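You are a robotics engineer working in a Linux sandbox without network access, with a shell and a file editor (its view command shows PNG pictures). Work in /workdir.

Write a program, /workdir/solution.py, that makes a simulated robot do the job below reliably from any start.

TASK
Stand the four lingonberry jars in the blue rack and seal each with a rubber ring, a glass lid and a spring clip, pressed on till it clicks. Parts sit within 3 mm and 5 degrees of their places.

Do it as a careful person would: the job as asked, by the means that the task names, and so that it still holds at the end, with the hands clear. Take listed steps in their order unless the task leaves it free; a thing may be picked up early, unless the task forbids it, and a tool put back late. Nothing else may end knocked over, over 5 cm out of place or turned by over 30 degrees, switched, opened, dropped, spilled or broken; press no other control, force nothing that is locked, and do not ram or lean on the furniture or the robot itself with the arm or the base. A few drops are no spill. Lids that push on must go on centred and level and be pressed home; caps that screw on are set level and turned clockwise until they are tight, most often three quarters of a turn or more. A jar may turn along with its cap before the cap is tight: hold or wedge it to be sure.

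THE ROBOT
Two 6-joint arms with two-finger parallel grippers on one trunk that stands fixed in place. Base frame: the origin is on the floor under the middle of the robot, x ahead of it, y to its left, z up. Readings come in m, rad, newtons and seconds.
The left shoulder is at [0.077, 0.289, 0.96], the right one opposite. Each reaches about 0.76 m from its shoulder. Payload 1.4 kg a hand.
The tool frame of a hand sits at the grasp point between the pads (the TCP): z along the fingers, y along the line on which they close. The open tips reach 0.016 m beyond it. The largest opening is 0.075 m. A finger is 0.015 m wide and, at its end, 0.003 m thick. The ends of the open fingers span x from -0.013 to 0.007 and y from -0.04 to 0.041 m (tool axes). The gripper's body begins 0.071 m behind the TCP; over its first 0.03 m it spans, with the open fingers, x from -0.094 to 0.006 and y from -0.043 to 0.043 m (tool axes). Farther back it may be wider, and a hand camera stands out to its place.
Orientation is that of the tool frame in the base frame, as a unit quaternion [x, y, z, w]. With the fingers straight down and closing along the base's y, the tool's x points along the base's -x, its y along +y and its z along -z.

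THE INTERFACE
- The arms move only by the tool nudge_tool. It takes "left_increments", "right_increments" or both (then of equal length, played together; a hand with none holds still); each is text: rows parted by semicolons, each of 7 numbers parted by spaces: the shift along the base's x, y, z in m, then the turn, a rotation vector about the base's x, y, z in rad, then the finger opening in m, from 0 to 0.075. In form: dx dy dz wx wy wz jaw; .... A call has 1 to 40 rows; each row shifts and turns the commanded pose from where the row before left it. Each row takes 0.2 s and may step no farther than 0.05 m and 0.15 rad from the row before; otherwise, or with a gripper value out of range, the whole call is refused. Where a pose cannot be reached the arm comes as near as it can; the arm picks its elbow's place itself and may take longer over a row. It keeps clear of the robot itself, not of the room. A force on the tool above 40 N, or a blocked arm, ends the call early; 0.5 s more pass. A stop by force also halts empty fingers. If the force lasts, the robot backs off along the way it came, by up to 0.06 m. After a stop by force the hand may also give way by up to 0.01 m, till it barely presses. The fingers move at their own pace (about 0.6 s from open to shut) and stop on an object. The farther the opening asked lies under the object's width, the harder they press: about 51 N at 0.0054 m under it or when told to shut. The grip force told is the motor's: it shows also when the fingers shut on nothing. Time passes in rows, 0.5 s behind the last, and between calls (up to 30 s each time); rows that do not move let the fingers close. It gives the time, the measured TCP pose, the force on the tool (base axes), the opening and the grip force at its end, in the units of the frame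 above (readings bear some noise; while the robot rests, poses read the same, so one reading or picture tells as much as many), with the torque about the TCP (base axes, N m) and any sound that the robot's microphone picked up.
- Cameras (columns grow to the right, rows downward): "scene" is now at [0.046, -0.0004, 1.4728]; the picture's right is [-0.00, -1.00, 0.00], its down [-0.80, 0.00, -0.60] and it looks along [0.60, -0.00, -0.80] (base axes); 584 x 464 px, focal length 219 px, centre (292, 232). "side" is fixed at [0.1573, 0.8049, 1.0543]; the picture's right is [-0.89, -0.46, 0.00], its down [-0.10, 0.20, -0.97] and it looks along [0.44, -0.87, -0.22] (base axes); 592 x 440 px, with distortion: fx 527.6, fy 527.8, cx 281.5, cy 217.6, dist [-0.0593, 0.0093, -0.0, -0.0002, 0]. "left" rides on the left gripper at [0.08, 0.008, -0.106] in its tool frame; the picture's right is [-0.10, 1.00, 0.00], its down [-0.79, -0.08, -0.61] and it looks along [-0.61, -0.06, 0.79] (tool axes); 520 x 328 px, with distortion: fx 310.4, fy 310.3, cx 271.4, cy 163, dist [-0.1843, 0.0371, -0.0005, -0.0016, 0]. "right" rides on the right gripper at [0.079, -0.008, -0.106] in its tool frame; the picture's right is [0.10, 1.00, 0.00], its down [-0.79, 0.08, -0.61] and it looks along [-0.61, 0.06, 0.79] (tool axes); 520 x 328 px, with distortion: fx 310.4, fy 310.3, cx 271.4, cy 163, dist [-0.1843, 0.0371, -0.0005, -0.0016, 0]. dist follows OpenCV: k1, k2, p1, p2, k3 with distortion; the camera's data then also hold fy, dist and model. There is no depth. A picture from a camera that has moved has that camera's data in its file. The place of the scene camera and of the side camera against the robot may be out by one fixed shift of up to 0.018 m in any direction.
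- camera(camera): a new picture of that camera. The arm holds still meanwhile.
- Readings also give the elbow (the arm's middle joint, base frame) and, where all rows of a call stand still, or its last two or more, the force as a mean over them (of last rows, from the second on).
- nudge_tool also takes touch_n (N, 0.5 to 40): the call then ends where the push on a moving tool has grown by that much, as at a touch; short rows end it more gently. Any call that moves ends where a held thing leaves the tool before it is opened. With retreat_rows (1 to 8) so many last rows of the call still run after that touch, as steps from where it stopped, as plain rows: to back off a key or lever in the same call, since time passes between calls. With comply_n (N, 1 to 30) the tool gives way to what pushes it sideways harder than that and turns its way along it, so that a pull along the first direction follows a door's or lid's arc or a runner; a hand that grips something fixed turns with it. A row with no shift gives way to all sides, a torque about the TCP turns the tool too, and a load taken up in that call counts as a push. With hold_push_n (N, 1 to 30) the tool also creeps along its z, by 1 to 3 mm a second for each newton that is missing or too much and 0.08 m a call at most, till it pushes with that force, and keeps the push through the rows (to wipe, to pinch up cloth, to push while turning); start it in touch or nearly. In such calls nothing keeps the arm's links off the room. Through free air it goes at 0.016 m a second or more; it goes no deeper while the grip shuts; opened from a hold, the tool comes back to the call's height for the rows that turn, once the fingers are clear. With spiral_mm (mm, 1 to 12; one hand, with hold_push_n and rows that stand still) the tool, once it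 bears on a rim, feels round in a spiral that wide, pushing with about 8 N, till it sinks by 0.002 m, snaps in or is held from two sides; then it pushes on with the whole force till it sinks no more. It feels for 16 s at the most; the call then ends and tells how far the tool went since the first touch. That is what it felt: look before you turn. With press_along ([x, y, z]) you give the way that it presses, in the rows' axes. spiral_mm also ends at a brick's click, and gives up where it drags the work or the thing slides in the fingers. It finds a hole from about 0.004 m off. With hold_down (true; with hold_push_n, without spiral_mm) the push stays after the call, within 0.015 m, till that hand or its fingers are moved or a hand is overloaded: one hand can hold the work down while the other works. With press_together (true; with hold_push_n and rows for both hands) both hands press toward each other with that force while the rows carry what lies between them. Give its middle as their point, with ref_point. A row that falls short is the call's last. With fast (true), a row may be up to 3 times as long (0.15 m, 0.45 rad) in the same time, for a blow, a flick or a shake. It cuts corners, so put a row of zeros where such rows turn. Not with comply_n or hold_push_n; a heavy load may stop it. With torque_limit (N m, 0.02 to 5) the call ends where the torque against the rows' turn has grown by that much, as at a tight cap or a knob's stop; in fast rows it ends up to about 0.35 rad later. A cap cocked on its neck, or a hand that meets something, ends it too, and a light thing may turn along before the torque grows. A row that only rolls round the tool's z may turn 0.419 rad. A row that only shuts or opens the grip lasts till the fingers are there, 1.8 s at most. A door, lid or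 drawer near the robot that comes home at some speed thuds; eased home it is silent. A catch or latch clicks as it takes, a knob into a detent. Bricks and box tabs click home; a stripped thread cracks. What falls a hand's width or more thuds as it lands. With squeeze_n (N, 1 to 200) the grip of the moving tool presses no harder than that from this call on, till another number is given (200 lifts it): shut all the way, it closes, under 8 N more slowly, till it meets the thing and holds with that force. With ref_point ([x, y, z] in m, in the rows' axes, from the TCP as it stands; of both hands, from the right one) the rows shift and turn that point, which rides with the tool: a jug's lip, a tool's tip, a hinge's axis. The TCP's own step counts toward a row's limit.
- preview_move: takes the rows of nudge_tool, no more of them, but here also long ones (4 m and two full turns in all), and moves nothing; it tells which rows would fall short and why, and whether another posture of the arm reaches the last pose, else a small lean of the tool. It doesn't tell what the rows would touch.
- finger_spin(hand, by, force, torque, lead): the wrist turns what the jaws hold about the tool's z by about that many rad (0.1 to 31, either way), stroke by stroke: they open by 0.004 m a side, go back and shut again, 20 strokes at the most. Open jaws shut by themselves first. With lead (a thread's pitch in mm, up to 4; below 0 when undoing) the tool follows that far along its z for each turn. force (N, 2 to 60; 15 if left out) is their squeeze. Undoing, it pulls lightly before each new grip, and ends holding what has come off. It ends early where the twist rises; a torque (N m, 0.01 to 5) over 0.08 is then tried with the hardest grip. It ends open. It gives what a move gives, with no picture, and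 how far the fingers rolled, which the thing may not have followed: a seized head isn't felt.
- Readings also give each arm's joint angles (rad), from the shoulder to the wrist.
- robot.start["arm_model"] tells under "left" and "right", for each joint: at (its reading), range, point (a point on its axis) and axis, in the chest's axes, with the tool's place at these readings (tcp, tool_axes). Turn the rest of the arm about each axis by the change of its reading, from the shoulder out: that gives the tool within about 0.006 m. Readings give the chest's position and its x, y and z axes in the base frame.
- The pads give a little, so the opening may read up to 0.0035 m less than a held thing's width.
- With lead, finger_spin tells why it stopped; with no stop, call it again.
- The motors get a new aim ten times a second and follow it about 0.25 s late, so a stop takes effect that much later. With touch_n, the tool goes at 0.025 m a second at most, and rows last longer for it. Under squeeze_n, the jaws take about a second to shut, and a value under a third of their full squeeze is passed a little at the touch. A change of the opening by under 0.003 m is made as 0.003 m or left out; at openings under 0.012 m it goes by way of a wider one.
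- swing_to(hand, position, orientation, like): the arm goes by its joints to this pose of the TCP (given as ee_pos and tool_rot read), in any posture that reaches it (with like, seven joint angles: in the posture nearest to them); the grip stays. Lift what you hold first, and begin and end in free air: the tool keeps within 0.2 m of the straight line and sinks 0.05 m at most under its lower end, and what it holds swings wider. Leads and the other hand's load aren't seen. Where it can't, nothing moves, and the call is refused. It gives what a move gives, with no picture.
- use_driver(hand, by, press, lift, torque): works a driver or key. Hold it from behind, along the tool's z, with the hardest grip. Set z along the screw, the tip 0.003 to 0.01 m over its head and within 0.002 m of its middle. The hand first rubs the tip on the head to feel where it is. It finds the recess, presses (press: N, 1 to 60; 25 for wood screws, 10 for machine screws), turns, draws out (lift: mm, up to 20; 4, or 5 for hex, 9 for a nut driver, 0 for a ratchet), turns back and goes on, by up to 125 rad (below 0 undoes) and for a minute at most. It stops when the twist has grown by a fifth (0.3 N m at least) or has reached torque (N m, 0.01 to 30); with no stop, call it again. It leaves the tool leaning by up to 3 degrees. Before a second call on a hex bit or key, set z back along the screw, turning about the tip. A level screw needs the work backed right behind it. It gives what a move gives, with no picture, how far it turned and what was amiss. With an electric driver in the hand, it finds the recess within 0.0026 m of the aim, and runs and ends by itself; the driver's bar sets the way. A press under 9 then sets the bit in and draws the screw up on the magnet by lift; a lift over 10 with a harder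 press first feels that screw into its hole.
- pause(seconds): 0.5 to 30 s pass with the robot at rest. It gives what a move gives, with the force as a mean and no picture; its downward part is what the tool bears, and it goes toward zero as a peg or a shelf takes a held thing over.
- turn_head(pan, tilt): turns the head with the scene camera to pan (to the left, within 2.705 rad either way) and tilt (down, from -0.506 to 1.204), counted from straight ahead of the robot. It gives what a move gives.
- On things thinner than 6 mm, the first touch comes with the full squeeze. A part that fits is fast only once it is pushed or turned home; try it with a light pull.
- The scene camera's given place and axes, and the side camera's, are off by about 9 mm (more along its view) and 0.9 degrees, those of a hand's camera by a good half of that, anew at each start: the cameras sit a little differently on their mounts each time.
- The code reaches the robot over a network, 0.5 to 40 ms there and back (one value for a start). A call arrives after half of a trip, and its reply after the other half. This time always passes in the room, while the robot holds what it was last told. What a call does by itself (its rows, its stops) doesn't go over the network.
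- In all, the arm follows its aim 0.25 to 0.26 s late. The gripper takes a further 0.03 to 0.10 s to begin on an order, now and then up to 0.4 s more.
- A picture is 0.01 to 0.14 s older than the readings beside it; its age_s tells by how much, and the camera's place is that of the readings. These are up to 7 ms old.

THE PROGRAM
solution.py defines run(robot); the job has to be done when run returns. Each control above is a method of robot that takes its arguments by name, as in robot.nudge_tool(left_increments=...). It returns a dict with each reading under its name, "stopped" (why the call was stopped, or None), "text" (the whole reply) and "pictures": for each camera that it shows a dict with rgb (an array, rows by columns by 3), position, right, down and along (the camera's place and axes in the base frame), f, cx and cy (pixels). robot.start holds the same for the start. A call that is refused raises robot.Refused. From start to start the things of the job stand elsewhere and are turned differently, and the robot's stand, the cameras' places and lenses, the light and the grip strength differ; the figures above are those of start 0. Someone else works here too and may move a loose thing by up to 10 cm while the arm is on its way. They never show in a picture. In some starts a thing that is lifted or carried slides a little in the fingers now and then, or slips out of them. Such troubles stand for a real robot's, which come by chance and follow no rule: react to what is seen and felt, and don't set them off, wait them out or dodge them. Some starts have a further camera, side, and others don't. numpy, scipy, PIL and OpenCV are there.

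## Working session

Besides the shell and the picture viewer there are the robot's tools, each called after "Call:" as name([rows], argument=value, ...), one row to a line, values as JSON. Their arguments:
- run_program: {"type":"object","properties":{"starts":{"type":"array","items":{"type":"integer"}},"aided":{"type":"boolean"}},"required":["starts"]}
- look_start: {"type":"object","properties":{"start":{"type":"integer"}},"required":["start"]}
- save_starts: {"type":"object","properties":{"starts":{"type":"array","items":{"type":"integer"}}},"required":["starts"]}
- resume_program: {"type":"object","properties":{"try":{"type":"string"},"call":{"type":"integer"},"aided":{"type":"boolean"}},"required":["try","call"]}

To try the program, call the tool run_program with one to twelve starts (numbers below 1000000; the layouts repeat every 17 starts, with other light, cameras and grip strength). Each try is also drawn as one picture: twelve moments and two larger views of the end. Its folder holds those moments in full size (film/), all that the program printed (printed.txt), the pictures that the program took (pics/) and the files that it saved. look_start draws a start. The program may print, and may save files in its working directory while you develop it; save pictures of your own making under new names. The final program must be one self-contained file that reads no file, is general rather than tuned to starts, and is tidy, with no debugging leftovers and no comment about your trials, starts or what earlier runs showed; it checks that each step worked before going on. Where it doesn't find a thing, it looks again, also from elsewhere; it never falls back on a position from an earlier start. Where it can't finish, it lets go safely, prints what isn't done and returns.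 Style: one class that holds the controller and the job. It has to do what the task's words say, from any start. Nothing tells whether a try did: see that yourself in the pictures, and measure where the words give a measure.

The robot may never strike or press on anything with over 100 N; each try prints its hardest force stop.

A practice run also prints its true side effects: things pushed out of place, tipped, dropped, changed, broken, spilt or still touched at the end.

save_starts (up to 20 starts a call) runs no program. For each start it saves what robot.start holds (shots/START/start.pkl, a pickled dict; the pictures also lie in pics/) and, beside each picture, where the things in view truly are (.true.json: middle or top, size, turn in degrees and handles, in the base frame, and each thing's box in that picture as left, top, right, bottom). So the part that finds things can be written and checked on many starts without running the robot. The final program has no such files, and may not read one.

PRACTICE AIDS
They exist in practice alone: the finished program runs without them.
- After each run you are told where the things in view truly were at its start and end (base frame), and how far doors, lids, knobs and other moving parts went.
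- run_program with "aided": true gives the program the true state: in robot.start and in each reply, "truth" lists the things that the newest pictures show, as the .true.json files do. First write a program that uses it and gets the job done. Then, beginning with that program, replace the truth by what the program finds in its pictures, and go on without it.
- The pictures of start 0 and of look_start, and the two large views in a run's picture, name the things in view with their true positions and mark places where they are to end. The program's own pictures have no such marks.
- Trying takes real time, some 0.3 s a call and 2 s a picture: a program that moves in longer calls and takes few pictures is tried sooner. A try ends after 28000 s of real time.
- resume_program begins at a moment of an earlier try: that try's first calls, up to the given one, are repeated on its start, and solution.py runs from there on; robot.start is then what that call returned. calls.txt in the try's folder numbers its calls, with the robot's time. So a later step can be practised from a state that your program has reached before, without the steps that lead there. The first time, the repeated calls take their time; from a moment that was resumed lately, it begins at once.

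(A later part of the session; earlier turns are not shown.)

Call:
run_program(starts=[4000,4001,4002,4003,4004,4005,4006,4007,4008,4009,4010,4011], aided=false)

```text
start 4000: the program ran to its end; ended at 1006 s after 663 calls; force stops 0; side effects: none; picture: runs/090_start4000/film.png
truly, at the start (base frame, m): preserving rack middle [0.268, -0.004, 0.759], turned -93.0 degrees; lingonberry jar middle [0.49, 0.381, 0.781], turned 136.0 degrees; rubber ring middle [0.421, 0.188, 0.767], turned -90.0 degrees; glass lid middle [0.448, 0.28, 0.756], turned -141.0 degrees; lingonberry jar middle [0.526, -0.393, 0.768], turned -97.0 degrees; rubber ring middle [0.41, -0.2, 0.767], turned -90.0 degrees; glass lid middle [0.365, -0.308, 0.756], turned 81.0 degrees; lingonberry jar middle [0.285, 0.372, 0.786], turned -179.0 degrees; rubber ring middle [0.251, 0.186, 0.767], turned -90.0 degrees; glass lid middle [0.367, 0.393, 0.756], turned -101.0 degrees; lingonberry jar middle [0.279, -0.441, 0.786], turned 178.0 degrees; rubber ring middle [0.24, -0.2, 0.767], turned -90.0 degrees; glass lid middle [0.371, -0.417, 0.756], turned 93.0 degrees; spring clip middle [0.343, 0.187, 0.772], turned -90.0 degrees; spring clip middle [0.331, -0.197, 0.772], turned -65.0 degrees; spring clip middle [0.252, 0.269, 0.772], turned 68.0 degrees
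truly, at the end (base frame, m): preserving rack middle [0.268, -0.004, 0.759], turned -93.0 degrees; lingonberry jar middle [0.321, 0.044, 0.784], turned 95.0 degrees; rubber ring middle [0.22, 0.05, 0.813], turned -134.0 degrees; glass lid middle [0.321, 0.043, 0.821], turned 177.0 degrees; lingonberry jar middle [0.315, -0.057, 0.784], turned -69.0 degrees; rubber ring middle [0.215, -0.052, 0.813], turned -46.0 degrees; glass lid middle [0.216, -0.051, 0.821], turned 81.0 degrees; lingonberry jar middle [0.22, 0.05, 0.784], turned 134.0 degrees; rubber ring middle [0.321, 0.043, 0.813], turned -77.0 degrees; glass lid middle [0.314, -0.056, 0.821], turned -155.0 degrees; lingonberry jar middle [0.216, -0.052, 0.784], turned -135.0 degrees; rubber ring middle [0.315, -0.057, 0.813], turned -113.0 degrees; glass lid middle [0.22, 0.049, 0.821], turned -167.0 degrees; spring clip middle [0.327, 0.041, 0.826], turned -112.0 degrees; spring clip middle [0.319, -0.052, 0.826], turned -40.0 degrees; spring clip middle [0.215, 0.046, 0.826], turned 123.0 degrees
Well 1: jar sealed
Well 2: jar sealed
Well 3: jar sealed
Well 4: jar sealed

start 4001: the program ran to its end; ended at 1148 s after 730 calls; force stops 0; side effects: none; picture: runs/090_start4001/film.png
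truly, at the start (base frame, m): preserving rack middle [0.425, -0.11, 0.759], turned 82.0 degrees; lingonberry jar middle [0.602, 0.298, 0.776], turned -112.0 degrees; rubber ring middle [0.504, 0.114, 0.767], turned -84.0 degrees; glass lid middle [0.517, 0.202, 0.756], turned 169.0 degrees; lingonberry jar middle [0.494, -0.5, 0.786], turned -90.0 degrees; rubber ring middle [0.492, -0.3, 0.767], turned -90.0 degrees; glass lid middle [0.407, -0.402, 0.756], turned 53.0 degrees; lingonberry jar middle [0.314, 0.296, 0.786], turned -84.0 degrees; rubber ring middle [0.335, 0.097, 0.767], turned -84.0 degrees; glass lid middle [0.399, 0.304, 0.756], turned -84.0 degrees; lingonberry jar middle [0.28, -0.615, 0.768], turned -6.0 degrees; rubber ring middle [0.322, -0.302, 0.767], turned -90.0 degrees; glass lid middle [0.409, -0.501, 0.756], turned -90.0 degrees; spring clip middle [0.426, 0.106, 0.772], turned -84.0 degrees; spring clip middle [0.596, -0.445, 0.762], turned -85.0 degrees; spring clip middle [0.328, 0.202, 0.772], turned -34.0 degrees
truly, at the end (base frame, m): preserving rack middle [0.425, -0.11, 0.759], turned 82.0 degrees; lingonberry jar middle [0.369, -0.153, 0.784], turned -172.0 degrees; rubber ring middle [0.383, -0.053, 0.813], turned -125.0 degrees; glass lid middle [0.37, -0.154, 0.821], turned 128.0 degrees; lingonberry jar middle [0.468, -0.167, 0.784], turned -44.0 degrees; rubber ring middle [0.369, -0.153, 0.813], turned -56.0 degrees; glass lid middle [0.469, -0.166, 0.821], turned 103.0 degrees; lingonberry jar middle [0.383, -0.053, 0.784], turned -102.0 degrees; rubber ring middle [0.481, -0.067, 0.813], turned -102.0 degrees; glass lid middle [0.384, -0.054, 0.821], turned -131.0 degrees; lingonberry jar middle [0.481, -0.068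, 0.784], turned 128.0 degrees; rubber ring middle [0.469, -0.167, 0.813], turned -29.0 degrees; glass lid middle [0.481, -0.067, 0.821], turned -44.0 degrees; spring clip middle [0.375, -0.155, 0.826], turned -108.0 degrees; spring clip middle [0.487, -0.064, 0.826], turned -55.0 degrees; spring clip middle [0.388, -0.049, 0.826], turned -45.0 degrees
Well 1: jar sealed
Well 2: jar sealed
Well 3: jar sealed
Well 4: jar sealed

start 4002: the program ran to its end; ended at 1136 s after 756 calls; force stops 0; side effects: none; picture: runs/090_start4002/film.png
truly, at the start (base frame, m): preserving rack middle [0.443, 0.04, 0.759], turned 80.0 degrees; lingonberry jar middle [0.671, 0.453, 0.768], turned -88.0 degrees; rubber ring middle [0.56, 0.23, 0.767], turned -90.0 degrees; glass lid middle [0.582, 0.334, 0.756], turned -78.0 degrees; lingonberry jar middle [0.655, -0.254, 0.776], turned 142.0 degrees; rubber ring middle [0.56, -0.15, 0.767], turned -90.0 degrees; glass lid middle [0.552, -0.207, 0.756], turned 55.0 degrees; lingonberry jar middle [0.39, 0.43, 0.786], turned -90.0 degrees; rubber ring middle [0.39, 0.23, 0.767], turned -90.0 degrees; glass lid middle [0.48, 0.477, 0.756], turned 147.0 degrees; lingonberry jar middle [0.348, -0.379, 0.786], turned -6.0 degrees; rubber ring middle [0.39, -0.15, 0.767], turned -90.0 degrees; glass lid middle [0.475, -0.35, 0.756], turned -90.0 degrees; spring clip middle [0.482, 0.23, 0.772], turned -90.0 degrees; spring clip middle [0.577, -0.358, 0.772], turned -63.0 degrees; spring clip middle [0.456, 0.34, 0.772], turned 169.0 degrees
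truly, at the end (base frame, m): preserving rack middle [0.443, 0.04, 0.759], turned 80.0 degrees; lingonberry jar middle [0.403, 0.097, 0.784], turned -111.0 degrees; rubber ring middle [0.501, 0.08, 0.813], turned -101.0 degrees; glass lid middle [0.501, 0.08, 0.821], turned -108.0 degrees; lingonberry jar middle [0.485, -0.018, 0.784], turned 170.0 degrees; rubber ring middle [0.485, -0.019, 0.813], turned -93.0 degrees; glass lid middle [0.485, -0.018, 0.821], turned 19.0 degrees; lingonberry jar middle [0.502, 0.08, 0.784], turned -137.0 degrees; rubber ring middle [0.403, 0.097, 0.813], turned -85.0 degrees; glass lid middle [0.403, 0.097, 0.821], turned 67.0 degrees; lingonberry jar middle [0.386, -0.001, 0.784], turned 52.0 degrees; rubber ring middle [0.386, -0.001, 0.813], turned -76.0 degrees; glass lid middle [0.387, 0.0, 0.821], turned -39.0 degrees; spring clip middle [0.508, 0.078, 0.826], turned -106.0 degrees; spring clip middle [0.487, -0.012, 0.826], turned -22.0 degrees; spring clip middle [0.398, 0.093, 0.826], turned 134.0 degrees
the jar is not in the hand
Well 1: jar sealed
Well 2: jar sealed
Well 3: jar sealed
Well 4: jar sealed

start 4003: the program ran to its end; ended at 1179 s after 777 calls; force stops 0; side effects: none; picture: runs/090_start4003/film.png
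truly, at the start (base frame, m): preserving rack middle [0.389, -0.016, 0.759], turned -85.0 degrees; lingonberry jar middle [0.486, 0.386, 0.786], turned -54.0 degrees; rubber ring middle [0.46, 0.18, 0.767], turned -90.0 degrees; glass lid middle [0.442, 0.301, 0.756], turned 8.0 degrees; lingonberry jar middle [0.559, -0.409, 0.776], turned -148.0 degrees; rubber ring middle [0.441, -0.203, 0.767], turned -87.0 degrees; glass lid middle [0.478, -0.304, 0.756], turned -110.0 degrees; lingonberry jar middle [0.258, 0.407, 0.786], turned 179.0 degrees; rubber ring middle [0.29, 0.18, 0.767], turned -90.0 degrees; glass lid middle [0.369, 0.431, 0.755], turned -68.0 degrees; lingonberry jar middle [0.27, -0.448, 0.786], turned 83.0 degrees; rubber ring middle [0.272, -0.213, 0.767], turned -87.0 degrees; glass lid middle [0.368, -0.408, 0.756], turned -87.0 degrees; spring clip middle [0.38, 0.214, 0.772], turned -96.0 degrees; spring clip middle [0.376, -0.301, 0.772], turned 134.0 degrees; spring clip middle [0.243, 0.3, 0.765], turned 15.0 degrees
truly, at the end (base frame, m): preserving rack middle [0.389, -0.016, 0.759], turned -85.0 degrees; lingonberry jar middle [0.435, 0.039, 0.784], turned -102.0 degrees; rubber ring middle [0.335, 0.03, 0.813], turned -59.0 degrees; glass lid middle [0.435, 0.04, 0.821], turned -28.0 degrees; lingonberry jar middle [0.444, -0.061, 0.784], turned -119.0 degrees; rubber ring middle [0.445, -0.061, 0.813], turned -125.0 degrees; glass lid middle [0.345, -0.07, 0.821], turned -70.0 degrees; lingonberry jar middle [0.335, 0.03, 0.784], turned 104.0 degrees; rubber ring middle [0.436, 0.039, 0.813], turned -91.0 degrees; glass lid middle [0.336, 0.03, 0.821], turned -154.0 degrees; lingonberry jar middle [0.344, -0.07, 0.784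], turned 171.0 degrees; rubber ring middle [0.344, -0.07, 0.813], turned -87.0 degrees; glass lid middle [0.444, -0.06, 0.821], turned -51.0 degrees; spring clip middle [0.441, 0.037, 0.826], turned -115.0 degrees; spring clip middle [0.443, -0.067, 0.826], turned 165.0 degrees; spring clip middle [0.341, 0.028, 0.826], turned -115.0 degrees
the ring doesn't come off its seat
the clip is not where it was
Well 1: jar sealed
Well 2: jar sealed
Well 3: jar sealed
Well 4: jar sealed

start 4004: the program ran to its end; ended at 1097 s after 705 calls; force stops 0; side effects: none; picture: runs/090_start4004/film.png
truly, at the start (base frame, m): preserving rack middle [0.476, -0.114, 0.759], turned -95.0 degrees; lingonberry jar middle [0.605, 0.291, 0.786], turned 56.0 degrees; rubber ring middle [0.56, 0.07, 0.767], turned -91.0 degrees; glass lid middle [0.616, 0.168, 0.754], turned -19.0 degrees; lingonberry jar middle [0.635, -0.512, 0.781], turned 87.0 degrees; rubber ring middle [0.551, -0.304, 0.767], turned -87.0 degrees; glass lid middle [0.611, -0.396, 0.754], turned -159.0 degrees; lingonberry jar middle [0.351, 0.315, 0.786], turned 25.0 degrees; rubber ring middle [0.39, 0.073, 0.767], turned -91.0 degrees; glass lid middle [0.478, 0.272, 0.756], turned -91.0 degrees; lingonberry jar middle [0.394, -0.514, 0.786], turned -87.0 degrees; rubber ring middle [0.382, -0.314, 0.767], turned -87.0 degrees; glass lid middle [0.479, -0.509, 0.756], turned -87.0 degrees; spring clip middle [0.482, 0.072, 0.772], turned -91.0 degrees; spring clip middle [0.524, -0.404, 0.772], turned -87.0 degrees; spring clip middle [0.44, 0.165, 0.772], turned -102.0 degrees
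truly, at the end (base frame, m): preserving rack middle [0.476, -0.114, 0.759], turned -95.0 degrees; lingonberry jar middle [0.422, -0.16, 0.784], turned 7.0 degrees; rubber ring middle [0.43, -0.06, 0.813], turned -141.0 degrees; glass lid middle [0.528, -0.068, 0.821], turned -31.0 degrees; lingonberry jar middle [0.521, -0.168, 0.784], turned 2.0 degrees; rubber ring middle [0.521, -0.168, 0.813], turned -81.0 degrees; glass lid middle [0.521, -0.168, 0.821], turned -149.0 degrees; lingonberry jar middle [0.43, -0.06, 0.784], turned -21.0 degrees; rubber ring middle [0.529, -0.068, 0.813], turned -117.0 degrees; glass lid middle [0.431, -0.061, 0.821], turned -116.0 degrees; lingonberry jar middle [0.529, -0.069, 0.784], turned -25.0 degrees; rubber ring middle [0.422, -0.16, 0.813], turned -54.0 degrees; glass lid middle [0.422, -0.161, 0.821], turned -53.0 degrees; spring clip middle [0.535, -0.071, 0.826], turned -105.0 degrees; spring clip middle [0.526, -0.164, 0.826], turned -58.0 degrees; spring clip middle [0.436, -0.064, 0.826], turned -126.0 degrees
the jar is not where it was
the jar is not where it was
the jar is not where it was
the lid is not where it was
Well 1: jar sealed
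Well 2: jar sealed
Well 3: jar sealed
Well 4: jar sealed

start 4005: the program ran to its end; ended at 1341 s after 874 calls; force stops 0; side effects: none; picture: runs/090_start4005/film.png
truly, at the start (base frame, m): preserving rack middle [0.501, -0.092, 0.759], turned -90.0 degrees; lingonberry jar middle [0.6, 0.308, 0.786], turned 125.0 degrees; rubber ring middle [0.561, 0.094, 0.767], turned -92.0 degrees; glass lid middle [0.583, 0.22, 0.756], turned -175.0 degrees; lingonberry jar middle [0.632, -0.501, 0.776], turned 30.0 degrees; rubber ring middle [0.56, -0.3, 0.767], turned -90.0 degrees; glass lid middle [0.525, -0.515, 0.756], turned -146.0 degrees; lingonberry jar middle [0.392, 0.331, 0.786], turned -118.0 degrees; rubber ring middle [0.391, 0.099, 0.767], turned -92.0 degrees; glass lid middle [0.484, 0.31, 0.756], turned 165.0 degrees; lingonberry jar middle [0.391, -0.613, 0.768], turned 9.0 degrees; rubber ring middle [0.39, -0.3, 0.767], turned -90.0 degrees; glass lid middle [0.667, -0.332, 0.746], turned -102.0 degrees; spring clip middle [0.483, 0.096, 0.772], turned -92.0 degrees; spring clip middle [0.541, -0.395, 0.772], turned 105.0 degrees; spring clip middle [0.462, 0.203, 0.772], turned -26.0 degrees
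truly, at the end (base frame, m): preserving rack middle [0.501, -0.092, 0.759], turned -90.0 degrees; lingonberry jar middle [0.552, -0.042, 0.784], turned 88.0 degrees; rubber ring middle [0.58, -0.041, 0.808], turned 90.0 degrees; glass lid middle [0.452, -0.141, 0.821], turned 174.0 degrees; lingonberry jar middle [0.551, -0.141, 0.784], turned 67.0 degrees; rubber ring middle [0.552, -0.042, 0.813], turned -65.0 degrees; glass lid middle [0.552, -0.14, 0.821], turned -103.0 degrees; lingonberry jar middle [0.452, -0.042, 0.784], turned -140.0 degrees; rubber ring middle [0.552, -0.141, 0.813], turned -92.0 degrees; glass lid middle [0.552, -0.041, 0.821], turned 141.0 degrees; lingonberry jar middle [0.451, -0.141, 0.784], turned 176.0 degrees; rubber ring middle [0.451, -0.141, 0.813], turned -76.0 degrees; glass lid middle [0.667, -0.332, 0.746], turned -102.0 degrees; spring clip middle [0.558, -0.042, 0.826], turned -90.0 degrees; spring clip middle [0.547, -0.146, 0.826], turned 134.0 degrees; spring clip middle [0.457, -0.138, 0.826], turned -61.0 degrees
the jar is not where it was
the ring is not where it was
the ring is not where it was
Well 1: jar sealed
Well 2: not done, it lacks ring, lid, clip
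Well 3: jar sealed
Well 4: jar sealed

start 4006: the program ran to its end; ended at 1648 s after 1019 calls; force stops 0; side effects: preserve jar2 broken; picture: runs/090_start4006/film.png
truly, at the start (base frame, m): preserving rack middle [0.406, -0.072, 0.759], turned -88.0 degrees; lingonberry jar middle [0.573, 0.343, 0.768], turned 89.0 degrees; rubber ring middle [0.46, 0.13, 0.767], turned -90.0 degrees; glass lid middle [0.462, 0.251, 0.756], turned 0.0 degrees; lingonberry jar middle [0.485, -0.449, 0.786], turned 75.0 degrees; rubber ring middle [0.46, -0.25, 0.767], turned -90.0 degrees; glass lid middle [0.477, -0.365, 0.756], turned 1.0 degrees; lingonberry jar middle [0.246, 0.373, 0.786], turned -53.0 degrees; rubber ring middle [0.29, 0.13, 0.767], turned -90.0 degrees; glass lid middle [0.391, 0.347, 0.756], turned 5.0 degrees; lingonberry jar middle [0.257, -0.434, 0.786], turned 99.0 degrees; rubber ring middle [0.29, -0.25, 0.767], turned -90.0 degrees; glass lid middle [0.381, -0.361, 0.756], turned 88.0 degrees; spring clip middle [0.382, 0.13, 0.772], turned -90.0 degrees; spring clip middle [0.381, -0.247, 0.772], turned -65.0 degrees; spring clip middle [0.276, 0.243, 0.772], turned 106.0 degrees
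truly, at the end (base frame, m): preserving rack middle [0.406, -0.072, 0.759], turned -89.0 degrees; lingonberry jar middle [0.356, -0.023, 0.784], turned 50.0 degrees; rubber ring middle [0.356, -0.023, 0.813], turned -112.0 degrees; glass lid middle [0.358, -0.125, 0.821], turned -49.0 degrees; lingonberry jar middle [0.357, -0.124, 0.784], turned 126.0 degrees; rubber ring middle [0.46, -0.25, 0.767], turned -90.0 degrees; glass lid middle [0.477, -0.365, 0.756], turned 1.0 degrees; lingonberry jar middle [-11.048, -9.346, -59.964], turned -54.0 degrees; rubber ring middle [0.358, -0.124, 0.813], turned -135.0 degrees; glass lid middle [0.355, -0.022, 0.821], turned -52.0 degrees; lingonberry jar middle [0.457, -0.121, 0.784], turned 160.0 degrees; rubber ring middle [0.457, -0.12, 0.813], turned -101.0 degrees; glass lid middle [0.458, -0.12, 0.821], turned 138.0 degrees; spring clip middle [0.381, 0.133, 0.772], turned -91.0 degrees; spring clip middle [0.362, -0.119, 0.826], turned -42.0 degrees; spring clip middle [0.349, -0.024, 0.826], turned 98.0 degrees
the jar doesn't go down onto its seat
the jar is not where it was
Well 1: jar sealed
Well 2: jar sealed
Well 3: jar sealed
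Well 4: not done, it lacks jar, ring, lid, clip

start 4007: the program ran to its end; ended at 1057 s after 697 calls; force stops 0; side effects: none; picture: runs/090_start4007/film.png
truly, at the start (base frame, m): preserving rack middle [0.407, -0.065, 0.759], turned -94.0 degrees; lingonberry jar middle [0.46, 0.33, 0.786], turned -90.0 degrees; rubber ring middle [0.46, 0.13, 0.767], turned -90.0 degrees; glass lid middle [0.572, 0.319, 0.746], turned -94.0 degrees; lingonberry jar middle [0.542, -0.425, 0.776], turned 11.0 degrees; rubber ring middle [0.451, -0.254, 0.767], turned -90.0 degrees; glass lid middle [0.506, -0.339, 0.754], turned 29.0 degrees; lingonberry jar middle [0.277, 0.368, 0.786], turned -161.0 degrees; rubber ring middle [0.29, 0.13, 0.767], turned -90.0 degrees; glass lid middle [0.375, 0.33, 0.756], turned -90.0 degrees; lingonberry jar middle [0.262, -0.429, 0.786], turned -97.0 degrees; rubber ring middle [0.281, -0.253, 0.767], turned -90.0 degrees; glass lid middle [0.398, -0.341, 0.756], turned 8.0 degrees; spring clip middle [0.397, 0.218, 0.772], turned -120.0 degrees; spring clip middle [0.372, -0.251, 0.772], turned -65.0 degrees; spring clip middle [0.233, 0.225, 0.77], turned -165.0 degrees
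truly, at the end (base frame, m): preserving rack middle [0.407, -0.066, 0.759], turned -94.0 degrees; lingonberry jar middle [0.46, -0.02, 0.784], turned -131.0 degrees; rubber ring middle [0.362, -0.012, 0.813], turned -110.0 degrees; glass lid middle [0.459, -0.02, 0.821], turned -132.0 degrees; lingonberry jar middle [0.354, -0.112, 0.784], turned 46.0 degrees; rubber ring middle [0.355, -0.112, 0.813], turned -71.0 degrees; glass lid middle [0.452, -0.119, 0.821], turned 46.0 degrees; lingonberry jar middle [0.362, -0.012, 0.784], turned 108.0 degrees; rubber ring middle [0.459, -0.02, 0.813], turned -115.0 degrees; glass lid middle [0.362, -0.012, 0.821], turned -142.0 degrees; lingonberry jar middle [0.452, -0.119, 0.784], turned -35.0 degrees; rubber ring middle [0.452, -0.12, 0.813], turned -123.0 degrees; glass lid middle [0.355, -0.111, 0.821], turned 66.0 degrees; spring clip middle [0.356, -0.118, 0.826], turned -160.0 degrees; spring clip middle [0.464, -0.015, 0.826], turned -39.0 degrees; spring clip middle [0.356, -0.009, 0.826], turned 63.0 degrees
Well 1: jar sealed
Well 2: jar sealed
Well 3: jar sealed
Well 4: jar sealed

start 4008: the program ran to its end; ended at 1068 s after 696 calls; force stops 0; side effects: none; picture: runs/090_start4008/film.png
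truly, at the start (base frame, m): preserving rack middle [0.445, -0.052, 0.759], turned -87.0 degrees; lingonberry jar middle [0.51, 0.33, 0.786], turned -90.0 degrees; rubber ring middle [0.51, 0.13, 0.767], turned -90.0 degrees; glass lid middle [0.626, 0.264, 0.746], turned -54.0 degrees; lingonberry jar middle [0.601, -0.464, 0.776], turned 119.0 degrees; rubber ring middle [0.49, -0.256, 0.767], turned -87.0 degrees; glass lid middle [0.547, -0.34, 0.755], turned 77.0 degrees; lingonberry jar middle [0.303, 0.23, 0.786], turned -20.0 degrees; rubber ring middle [0.34, 0.13, 0.767], turned -90.0 degrees; glass lid middle [0.425, 0.33, 0.756], turned -90.0 degrees; lingonberry jar middle [0.289, -0.445, 0.786], turned 11.0 degrees; rubber ring middle [0.32, -0.267, 0.767], turned -87.0 degrees; glass lid middle [0.43, -0.367, 0.756], turned 12.0 degrees; spring clip middle [0.321, 0.373, 0.765], turned -13.0 degrees; spring clip middle [0.411, -0.258, 0.772], turned -62.0 degrees; spring clip middle [0.402, 0.223, 0.772], turned 26.0 degrees
truly, at the end (base frame, m): preserving rack middle [0.445, -0.052, 0.759], turned -87.0 degrees; lingonberry jar middle [0.492, 0.001, 0.784], turned -132.0 degrees; rubber ring middle [0.491, 0.002, 0.813], turned -86.0 degrees; glass lid middle [0.498, -0.101, 0.821], turned -95.0 degrees; lingonberry jar middle [0.498, -0.101, 0.784], turned 164.0 degrees; rubber ring middle [0.498, -0.101, 0.813], turned -54.0 degrees; glass lid middle [0.491, 0.001, 0.821], turned 116.0 degrees; lingonberry jar middle [0.392, -0.005, 0.784], turned -19.0 degrees; rubber ring middle [0.393, -0.005, 0.813], turned -106.0 degrees; glass lid middle [0.391, -0.006, 0.821], turned -154.0 degrees; lingonberry jar middle [0.398, -0.104, 0.784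], turned 104.0 degrees; rubber ring middle [0.397, -0.104, 0.813], turned -82.0 degrees; glass lid middle [0.398, -0.104, 0.821], turned 53.0 degrees; spring clip middle [0.399, -0.007, 0.826], turned -102.0 degrees; spring clip middle [0.502, -0.096, 0.826], turned -42.0 degrees; spring clip middle [0.492, 0.008, 0.826], turned 4.0 degrees
Well 1: jar sealed
Well 2: jar sealed
Well 3: jar sealed
Well 4: jar sealed

start 4009: the program ran to its end; ended at 1117 s after 712 calls; force stops 0; side effects: none; picture: runs/090_start4009/film.png
truly, at the start (base frame, m): preserving rack middle [0.479, -0.063, 0.759], turned 179.0 degrees; lingonberry jar middle [0.558, 0.339, 0.786], turned -87.0 degrees; rubber ring middle [0.569, 0.139, 0.767], turned -87.0 degrees; glass lid middle [0.616, 0.251, 0.754], turned -20.0 degrees; lingonberry jar middle [0.576, -0.407, 0.786], turned -91.0 degrees; rubber ring middle [0.566, -0.264, 0.767], turned -88.0 degrees; glass lid middle [0.489, -0.373, 0.756], turned 95.0 degrees; lingonberry jar middle [0.378, 0.445, 0.768], turned 0.0 degrees; rubber ring middle [0.399, 0.13, 0.767], turned -87.0 degrees; glass lid middle [0.473, 0.335, 0.756], turned -87.0 degrees; lingonberry jar middle [0.369, -0.394, 0.786], turned -158.0 degrees; rubber ring middle [0.396, -0.269, 0.767], turned -88.0 degrees; glass lid middle [0.486, -0.467, 0.756], turned -88.0 degrees; spring clip middle [0.47, 0.237, 0.772], turned -162.0 degrees; spring clip middle [0.487, -0.264, 0.772], turned -63.0 degrees; spring clip middle [0.359, 0.256, 0.77], turned -142.0 degrees
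truly, at the end (base frame, m): preserving rack middle [0.479, -0.063, 0.759], turned 179.0 degrees; lingonberry jar middle [0.529, -0.015, 0.784], turned -123.0 degrees; rubber ring middle [0.43, -0.011, 0.813], turned -87.0 degrees; glass lid middle [0.529, -0.016, 0.821], turned -47.0 degrees; lingonberry jar middle [0.529, -0.114, 0.784], turned -26.0 degrees; rubber ring middle [0.529, -0.114, 0.813], turned -93.0 degrees; glass lid middle [0.53, -0.115, 0.821], turned 156.0 degrees; lingonberry jar middle [0.43, -0.012, 0.784], turned -104.0 degrees; rubber ring middle [0.529, -0.016, 0.813], turned -122.0 degrees; glass lid middle [0.431, -0.012, 0.821], turned -176.0 degrees; lingonberry jar middle [0.429, -0.112, 0.784], turned -114.0 degrees; rubber ring middle [0.429, -0.112, 0.813], turned -59.0 degrees; glass lid middle [0.43, -0.113, 0.821], turned -41.0 degrees; spring clip middle [0.427, -0.118, 0.826], turned 157.0 degrees; spring clip middle [0.534, -0.109, 0.826], turned -45.0 degrees; spring clip middle [0.43, -0.018, 0.826], turned -176.0 degrees
Well 1: jar sealed
Well 2: jar sealed
Well 3: jar sealed
Well 4: jar sealed

start 4010: the program ran to its end; ended at 1194 s after 762 calls; force stops 0; side effects: none; picture: runs/090_start4010/film.png
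truly, at the start (base frame, m): preserving rack middle [0.504, 0.046, 0.759], turned -91.0 degrees; lingonberry jar middle [0.558, 0.454, 0.786], turned 3.0 degrees; rubber ring middle [0.538, 0.239, 0.767], turned -95.0 degrees; glass lid middle [0.651, 0.381, 0.746], turned -41.0 degrees; lingonberry jar middle [0.56, -0.35, 0.786], turned -90.0 degrees; rubber ring middle [0.56, -0.15, 0.767], turned -90.0 degrees; glass lid middle [0.671, -0.334, 0.746], turned 119.0 degrees; lingonberry jar middle [0.366, 0.483, 0.786], turned -34.0 degrees; rubber ring middle [0.369, 0.254, 0.767], turned -95.0 degrees; glass lid middle [0.471, 0.446, 0.756], turned -95.0 degrees; lingonberry jar middle [0.381, -0.379, 0.786], turned 114.0 degrees; rubber ring middle [0.39, -0.15, 0.767], turned -90.0 degrees; glass lid middle [0.496, -0.272, 0.756], turned -2.0 degrees; spring clip middle [0.46, 0.246, 0.772], turned -95.0 degrees; spring clip middle [0.481, -0.147, 0.772], turned -65.0 degrees; spring clip middle [0.36, 0.367, 0.772], turned 144.0 degrees
truly, at the end (base frame, m): preserving rack middle [0.504, 0.046, 0.759], turned -91.0 degrees; lingonberry jar middle [0.555, 0.095, 0.784], turned -37.0 degrees; rubber ring middle [0.455, 0.096, 0.813], turned -79.0 degrees; glass lid middle [0.554, 0.095, 0.821], turned -72.0 degrees; lingonberry jar middle [0.552, -0.004, 0.784], turned -53.0 degrees; rubber ring middle [0.452, -0.004, 0.813], turned -38.0 degrees; glass lid middle [0.552, -0.005, 0.821], turned 153.0 degrees; lingonberry jar middle [0.455, 0.096, 0.784], turned -137.0 degrees; rubber ring middle [0.555, 0.095, 0.813], turned -119.0 degrees; glass lid middle [0.455, 0.097, 0.821], turned -142.0 degrees; lingonberry jar middle [0.452, -0.004, 0.784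], turned 170.0 degrees; rubber ring middle [0.552, -0.004, 0.813], turned -86.0 degrees; glass lid middle [0.452, -0.003, 0.821], turned 30.0 degrees; spring clip middle [0.461, 0.094, 0.826], turned -115.0 degrees; spring clip middle [0.457, 0.001, 0.826], turned -47.0 degrees; spring clip middle [0.549, 0.093, 0.826], turned 107.0 degrees
the jar is not in the hand
Well 1: jar sealed
Well 2: jar sealed
Well 3: jar sealed
Well 4: jar sealed

start 4011: the program ran to its end; ended at 1215 s after 792 calls; force stops 1, the hardest at 40 N; side effects: none; picture: runs/090_start4011/film.png
truly, at the start (base frame, m): preserving rack middle [0.428, -0.056, 0.759], turned -94.0 degrees; lingonberry jar middle [0.504, 0.357, 0.786], turned 86.0 degrees; rubber ring middle [0.51, 0.13, 0.767], turned -90.0 degrees; glass lid middle [0.586, 0.227, 0.746], turned 31.0 degrees; lingonberry jar middle [0.51, -0.45, 0.786], turned -90.0 degrees; rubber ring middle [0.51, -0.25, 0.767], turned -90.0 degrees; glass lid middle [0.558, -0.341, 0.756], turned 165.0 degrees; lingonberry jar middle [0.477, 0.224, 0.786], turned -122.0 degrees; rubber ring middle [0.34, 0.13, 0.767], turned -90.0 degrees; glass lid middle [0.298, 0.357, 0.755], turned -39.0 degrees; lingonberry jar middle [0.371, -0.561, 0.768], turned 170.0 degrees; rubber ring middle [0.34, -0.25, 0.767], turned -90.0 degrees; glass lid middle [0.62, -0.433, 0.746], turned -84.0 degrees; spring clip middle [0.434, 0.114, 0.772], turned -99.0 degrees; spring clip middle [0.431, -0.247, 0.772], turned -65.0 degrees; spring clip middle [0.341, 0.223, 0.772], turned -88.0 degrees
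truly, at the end (base frame, m): preserving rack middle [0.428, -0.056, 0.759], turned -94.0 degrees; lingonberry jar middle [0.482, -0.01, 0.784], turned 41.0 degrees; rubber ring middle [0.382, -0.004, 0.813], turned -112.0 degrees; glass lid middle [0.482, -0.01, 0.821], turned -10.0 degrees; lingonberry jar middle [0.476, -0.109, 0.784], turned -48.0 degrees; rubber ring middle [0.476, -0.109, 0.813], turned -86.0 degrees; glass lid middle [0.377, -0.102, 0.821], turned -154.0 degrees; lingonberry jar middle [0.383, -0.004, 0.784], turned -110.0 degrees; rubber ring middle [0.481, -0.01, 0.813], turned -105.0 degrees; glass lid middle [0.383, -0.004, 0.821], turned -19.0 degrees; lingonberry jar middle [0.376, -0.102, 0.784], turned -139.0 degrees; rubber ring middle [0.376, -0.103, 0.813], turned -76.0 degrees; glass lid middle [0.477, -0.108, 0.821], turned -60.0 degrees; spring clip middle [0.488, -0.012, 0.826], turned -109.0 degrees; spring clip middle [0.381, -0.097, 0.826], turned -41.0 degrees; spring clip middle [0.389, -0.007, 0.826], turned -118.0 degrees
the jar is not in the hand
the arm was stopped: stopped in row 9 (left hand): the force on the tool passed its limit at 40 N (the readings are from after the stop); the commanded pose is now the measured one
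Well 1: jar sealed
Well 2: jar sealed
Well 3: jar sealed
Well 4: jar sealed
```

```bash
cd /workdir; ls runs/090_start4006 runs/090_start4005; ls runs/090_start4006/pics | wc -l; cat sv.py pv.py; head -c 1500 runs/090_start4006/calls.txt
```

```text
runs/090_start4005:
calls.txt
film
film.png
pics
printed.txt
solution.py

runs/090_start4006:
calls.txt
film
film.png
pics
printed.txt
solution.py
372
# sv.py run cols scale call call ... : show the pictures taken at these calls (or ranges a-b)
from ds import *
d=load(sys.argv[1]); want=[tuple(map(int,(a.split('-')*2)[:2])) if '-' in a else (int(a),int(a)) for a in sys.argv[4:]]
mont([img(v,float(sys.argv[3]),text=f'{v.call} {v.tag}') for v in d['views'] if any(a<=v.call<=b for a,b in want)],int(sys.argv[2]))
import sys,glob,cv2,numpy as np,os
run,cols,sc,rng=sys.argv[1],int(sys.argv[2]),float(sys.argv[3]),sys.argv[4]
a,b=map(int,rng.split('-'))
F=[f for f in sorted(glob.glob(f'runs/{run}/pics/*.png')) if a<=int(os.path.basename(f)[:3])<=b and ('left' in f or 'right' in f)]
I=[]
for f in F:
    im=cv2.resize(cv2.imread(f),None,fx=sc,fy=sc,interpolation=cv2.INTER_AREA); t=os.path.basename(f)[:5]
    cv2.putText(im,t,(3,12),0,.42,(0,0,0),3); cv2.putText(im,t,(3,12),0,.42,(0,255,255),1); I.append(im)
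I+=[I[0]*0]*(-len(I)%cols)
cv2.imwrite('v/a.png',np.vstack([np.hstack(I[i:i+cols]) for i in range(0,len(I),cols)]))
1 0.8 s swing_to
2 3.7 s nudge_tool
3 4.4 s swing_to
4 7.2 s nudge_tool
5 8.2 s turn_head
6 8.2 s camera
7 9.1 s swing_to
8 12.8 s nudge_tool
9 13.6 s swing_to
10 14.3 s nudge_tool
11 14.3 s camera
12 16.9 s nudge_tool
13 17.6 s swing_to
14 18.4 s nudge_tool
15 18.4 s camera
16 22.3 s nudge_tool
17 23.1 s swing_to
18 23.8 s nudge_tool
19 23.8 s camera
20 26.6 s nudge_tool
21 27.3 s swing_to
22 28.1 s nudge_tool
23 28.1 s camera
24 31.9 s nudge_tool
25 32.8 s swing_to
26 35.9 s nudge_tool
27 36.6 s swing_to
28 37.4 s nudge_tool
29 37.4 s camera
30 40.0 s nudge_tool
31 40.8 s swing_to
32 41.5 s nudge_tool
33 41.5 s camera
34 45.5 s nudge_tool
35 46.2 s swing_to
36 46.9 s nudge_tool
37 46.9 s camera
38 49.6 s nudge_tool
39 50.4 s swing_to
40 51.1 s nudge_tool
41 51.1 s camera
42 54.3 s nudge_tool
43 55.2 s swing_to
44 57.3 s nudge_tool
45 58.1 s swing_to
46 58.8 s nudge_tool
47 58.8 s camera
48 64.3 s nudge_tool
49 65.2 s swing_to
50 66.9 s nudge_tool
51 67.6 s swing_to
52 68.3 s nudge_tool
53 68.4 s camera
54 73.9 s nudge_tool
55 74.7 s swing_to
56 75.4 s nudge_tool
57 75.4 s camera
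58 81.2 s nudge_tool
59 82.0 s swing_to
60 84.8 s nudge_tool
61 85.5 s swing_to
62 86.2 s nudge_tool
63 86.3 s camera
64 91.7 s nudge_tool
65 92.5 s swing_to
66 93.2 s nudge_tool
67 93.2 s camera
68 99.5 s nudge_tool
69 100.3 s swing_to
70 102.2 s nudge_tool
71 103.0 s swing_to
72 103.7 s nudge_tool
73 103.7 s camera
74 110.6 s nudge_tool
75 111.3 s swing_to
76 113.7 s nudge_tool
77 113.7 s camera
7
```

View /workdir/runs/090_start4006/film.png

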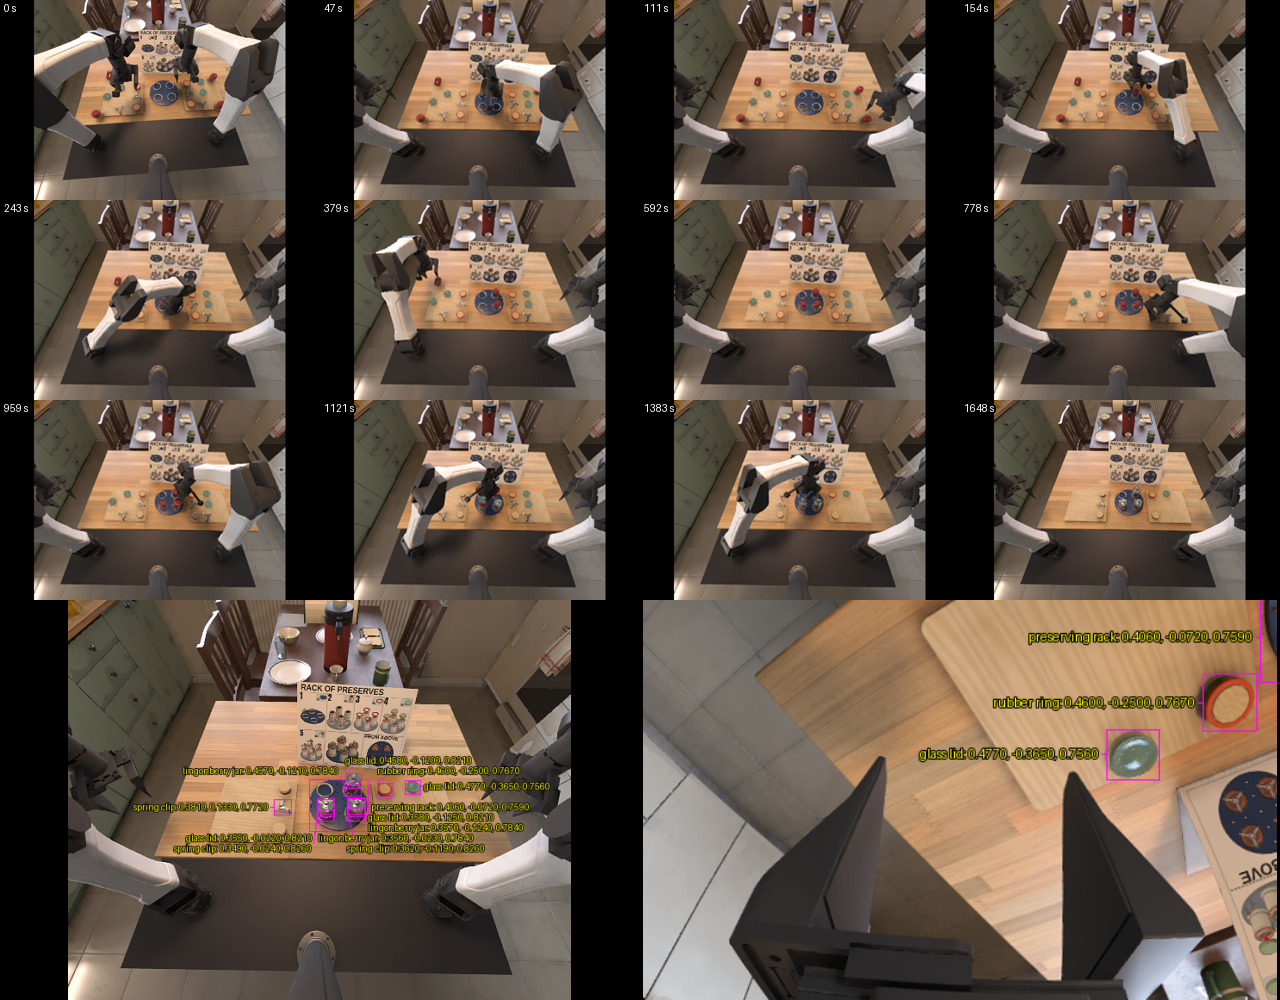

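```bash
cd /workdir && awk '$2>225 && $2<400 {printf "%s:%s:%s ", $1,$2,substr($4,1,3)}' runs/090_start4006/calls.txt; echo; ls runs/090_start4006/pics | grep png | sed -n 18,75p | tr '\n' ' '; cat src/d_zput.py
```

```text
143:227.2:nud 144:228.9:nud 145:229.8:nud 146:230.8:nud 147:230.8:cam 148:236.5:nud 149:237.2:swi 150:239.6:nud 151:239.6:cam 152:241.9:nud 153:242.7:swi 154:245.2:nud 155:247.6:nud 156:247.6:cam 157:250.3:nud 158:252.7:nud 159:255.0:nud 160:257.5:nud 161:258.6:nud 162:261.1:nud 163:263.4:nud 164:263.4:cam 165:266.4:nud 166:268.7:nud 167:271.1:nud 168:273.6:nud 169:274.7:nud 170:277.1:nud 171:277.2:cam 172:280.1:nud 173:282.6:nud 174:283.8:nud 175:286.1:nud 176:286.1:cam 177:289.1:nud 178:291.5:nud 179:293.8:nud 180:296.3:nud 181:297.4:nud 182:299.9:nud 183:299.9:cam 184:302.8:nud 185:305.2:nud 186:307.7:nud 187:308.8:nud 188:311.1:nud 189:311.2:cam 190:314.3:nud 191:316.6:nud 192:319.0:nud 193:321.5:nud 194:322.6:nud 195:327.8:nud 196:328.5:swi 197:331.3:nud 198:333.6:nud 199:335.3:nud 200:336.9:nud 201:338.4:nud 202:339.3:nud 203:340.4:nud 204:343.9:nud 205:344.6:swi 206:347.0:nud 207:347.0:cam 208:349.8:nud 209:350.6:swi 210:351.3:nud 211:351.3:cam 212:353.3:nud 213:354.0:swi 214:354.7:nud 215:354.8:cam 216:359.5:nud 217:360.3:swi 218:361.0:nud 219:361.0:cam 220:365.8:nud 221:366.6:swi 222:367.9:nud 223:368.7:swi 224:369.4:nud 225:369.4:cam 226:374.7:nud 227:375.6:swi 228:378.3:nud 229:379.1:swi 230:379.8:nud 231:379.8:cam 232:382.2:nud 233:382.9:swi 234:385.5:nud 235:387.8:nud 236:387.8:cam 237:389.2:nud 238:392.5:nud 239:395.0:nud 240:396.1:nud 241:398.4:nud 242:398.4:cam 
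080_left.png 087_right.png 092_right.png 095_right.png 1002_right.png 1006_right.png 1010_right.png 1014_right.png 1019_right.png 101_right.png 1023_right.png 1027_right.png 1031_right.png 1037_left.png 1043_right.png 1049_left.png 1055_right.png 1059_right.png 1065_left.png 106_right.png 1072_right.png 1078_left.png 1082_left.png 113_right.png 125_right.png 130_right.png 134_right.png 139_right.png 144_right.png 148_right.png 160_right.png 167_left.png 169_left.png 175_left.png 179_left.png 185_left.png 194_left.png 202_left.png 207_left.png 215_left.png 222_left.png 242_left.png 246_left.png 250_left.png 255_left.png 261_right.png 268_left.png 273_left.png 279_left.png 282_left.png 285_left.png 298_left.png 302_left.png 307_left.png 313_left.png 318_left.png 323_left.png 331_left.png 
    # ------------------------------------------------------------ putting a part in its place

    def sight_seat(self, arm, view, well):
        """Where the load's seat is as seen in this picture, or None."""
        kind = arm.load.thing.kind
        if kind != "jar":
            jar = self.sight_jar(arm, view, well)
            return jar and jar.position + UP * (PARTS[kind].seat - PARTS["jar"].seat)
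        rack = self.sight_rack(arm, view)
        if rack:
            self.move_rack(rack.position, rack.frame)
        return rack and rack.position + rack.frame @ well.place + UP * (PARTS["jar"].seat - PLATE)

    def find_seat(self, arm, well):
        """Looks at a well from near the pose that puts the load there. Gives the seat and the yaw for that pose."""
        kind = arm.load.thing.kind
        for _ in range(3):
            self.make_way(arm)
            seat = self.seat(well, kind)
            cost, yaw = self.put_cost(arm, seat, self.obstacles(*well.stack))
            if cost > AWKWARD:
                raise RuntimeError(f"the {kind} can't be brought to its place as it lies in the hand")
            position, frame = self.put_pose(arm, seat, yaw)
            if kind == "jar":
                rims = [self.seat(each, kind) + circle(8, RIM_OUTER, 0.01)
                        for each in self.wells + [well] if not each.stack]
                lean = min(angle_between(-UP, frame[:, 2]), 10 * DEG)
                view = self.look_near(arm, position + UP * 0.03, hand_frame(yaw, lean), np.vstack(rims))
            else:
                view = self.look_near(arm, position, frame, flat(seat) + cylinder(0.029, 0.77, 0.82))
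            self.see_load(arm, view)
            seat = self.sight_seat(arm, view, well)
            if seat is not None:
                return seat, yaw
            self.find_rack_again()
        raise RuntimeError(f"the place for the {kind} can't be seen")

    def lower(self, arm, position, frame, seat):
        """Brings the load down from over its seat, and tells whether it got there. Fingertips that reach below the load
        stop it that much higher. A ring is held just over the jar's neck, where the inner finger would land."""
        part = PARTS[arm.load.thing.kind]
        overhang = max(seat[2] - tips_height(position, frame), 0)
        if arm.load.thing.kind == "ring":
            self.steady(arm, position + UP * (NECK_TOP - part.seat + overhang + 0.002), frame, 0.0007)
            return True
        self.steady(arm, position + UP * (part.hover - 0.008), frame)
        self.check(arm, self.glide(arm, position - UP * 0.005, step=0.004, fade=FADE[-2:]))
        reached = self.pose(arm)[0]
        return reached[2] - position[2] < max(part.caught, overhang + 0.003) and apart(reached, position) < 0.008

    def put(self, arm, well):
        """Sets the load on its seat and lets go. Where it is caught on the way down, or a clip doesn't click, it is
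        lifted and tried a little to one side."""
        def seated():
            pose = self.put_pose(arm, seat, yaw)
            if self.room(arm, *pose, self.obstacles(*well.stack), part.approach) < -0.004:
                raise RuntimeError(f"the {thing.kind} has turned too far in the hand")
            return pose

        thing, part = arm.load.thing, PARTS[arm.load.thing.kind]
        self.heard = ""
        seat, yaw = self.find_seat(arm, well)
        position, frame = seated()
        self.check(arm, self.travel(arm, *self.raised(arm, (position, frame), position[2] + part.hover + 0.015)))
        for aside in (0 * X, 0 * X, X, -X, Y, -Y):
            self.steady(arm, position + UP * part.hover, frame, 0.002)
            view = self.picture(arm)
            self.see_load(arm, view)
            seen = self.sight_seat(arm, view, well)
            if seen is not None and apart(seen, seat) < 0.007:
                seat = seen
            position, frame = seated()
            down = self.lower(arm, position + turn(UP * yaw) @ aside * 0.6 * min(part.caught, 0.007), frame, seat)
            if down and (thing.kind != "clip" or self.press(arm)):
                break
            self.check(arm, self.slide(arm, UP * (position[2] + part.hover - arm.aim[0][2])))
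        else:
            thing.refusals += 1
            raise RuntimeError(f"the {thing.kind} doesn't go down onto its seat")
        thing.position, thing.frame = seat, levelled(self.pose(arm)[1] @ arm.load.frame)
        self.let_go(arm, part.approach)
        thing.clicked = "snap" in self.heard

    def press(self, arm):
        """Pushes straight down, each time harder, until the clip clicks or the hand slides aside, and tells whether it
        has clicked. Each joint is commanded as far beyond its angle as the push bends it, and eased off before the call
        ends, or the arm would count as blocked."""
        start = self.pose(arm)[0]
        for force in range(12, 50, 4):
            q, ramp = self.joints(arm), list(range(4, force, 4))
            bend, shake = -pad_moves(arm.side, q)[:, 2] / STIFFNESS, dither(arm.side, q)
            pushes = ramp + [force] * 4 + ramp[::-1]
            path = [q + arm.bias + bend * push + shake * (-1) ** i for i, push in enumerate(pushes)]
            if "snap" in self.heard or apart(self.pose(arm)[0], start) > 0.008 or not self.send(arm, path):
                break
        self.send(arm, [self.joints(arm) + arm.bias])
        arm.aim = self.pose(arm)
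        return "snap" in self.heard

    def let_go(self, arm, opening):
        """Opens the hand and draws it back."""
        arm.load = None
        self.grip(arm, opening)
        arm.aim = self.pose(arm)
        back = unit(UP - arm.aim[1][:, 2])
        self.slide(arm, self.raised(arm, (arm.aim[0] + back * 0.03, arm.aim[1]), 0)[0] - arm.aim[0], 0.012)
        arm.jaw = OPEN

    def set_down(self, arm, position, frame):
        """Lowers the hand from over this pose, step by step, till the table bears the load, and lets go."""
        thing = arm.load.thing
        self.check(arm, self.travel(arm, *self.raised(arm, (position, frame), position[2] + 0.04)))
        self.steady(arm, position + UP * 0.02, frame, 0.002)
        for height in np.arange(0.008, -0.025, -0.005):
            done = self.glide(arm, position + UP * height, fade=FADE[-2:])
            if not done or self.pose(arm)[0][2] > position[2] + height + 0.004:
                break
        position, frame = self.pose(arm)
        thing.position, thing.frame = position + frame @ arm.load.position, frame @ arm.load.frame
        self.let_go(arm, PARTS[thing.kind].approach)

    def put_back(self, arm):
        """Sets the load down where it came from: level if the arm can do that, or else as it was taken."""
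        self.make_way(arm)
        thing = arm.load.thing
        place = flat(middle_of(thing)) + UP * (BOARD if is_lying(thing) else thing.position[2])
        cost, yaw = self.put_cost(arm, place, self.obstacles(thing, *self.beneath(thing)))
        position, frame = self.put_pose(arm, place, yaw) if cost < AWKWARD else arm.load.grasp
        lowest = ((arm.load.position + BODY[thing.kind] @ arm.load.frame.T) @ frame[2]).min()
        self.set_down(arm, flat(position) + UP * (place[2] - lowest), frame)

    def centre(self, well, thing):
        """A ring or lid that has come down on the jar's neck drops round it when it is pinched together with the
        flange. The fingers go down clear of both. Gives the arm that did it."""
        place, low = self.seat(well, "ring"), flat(thing.frame[:, 2])
        arm, position, frame = self.pinch_pose(self.arms, place, -0.007, unit(low), self.obstacles(thing, *well.stack))
        self.make_way(arm)
        self.reach_over(arm, position, frame, OPEN, 0.042)
        view = self.picture(arm)
        found = locate(view, thing.kind, seated_poses(thing.kind, self.seat(well, thing.kind)), 0.02)
        jar = self.sight_jar(arm, self.masked(arm, view, [found]) if thing.kind == "lid" else view, well)
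        middle = jar.position if jar else found.position
        position = position + flat(middle - place)
        self.reach_in(arm, position + flat(found.position - middle) / 2)
        self.glide(arm, position, fade=FADE[-2:])
        self.grip(arm, 0, 10)
        self.let_go(arm, OPEN)
        return arm
```

```bash
cd /workdir && python3 - <<'E'
s=open('pv.py').read()
s=s.replace("F=[f for f in sorted(glob.glob(f'runs/{run}/pics/*.png')) if a<=int(os.path.basename(f)[:3])<=b and ('left' in f or 'right' in f)]","N=lambda f:int(os.path.basename(f).split('_')[0])\nF=[f for f in sorted(glob.glob(f'runs/{run}/pics/*.png'),key=N) if a<=N(f)<=b and ('left' in f or 'right' in f)]").replace("[:5]","[:6]")
open('pv.py','w').write(s)
E
python3 pv.py 090_start4006 4 0.75 167-323
```

```text
(no output)
```

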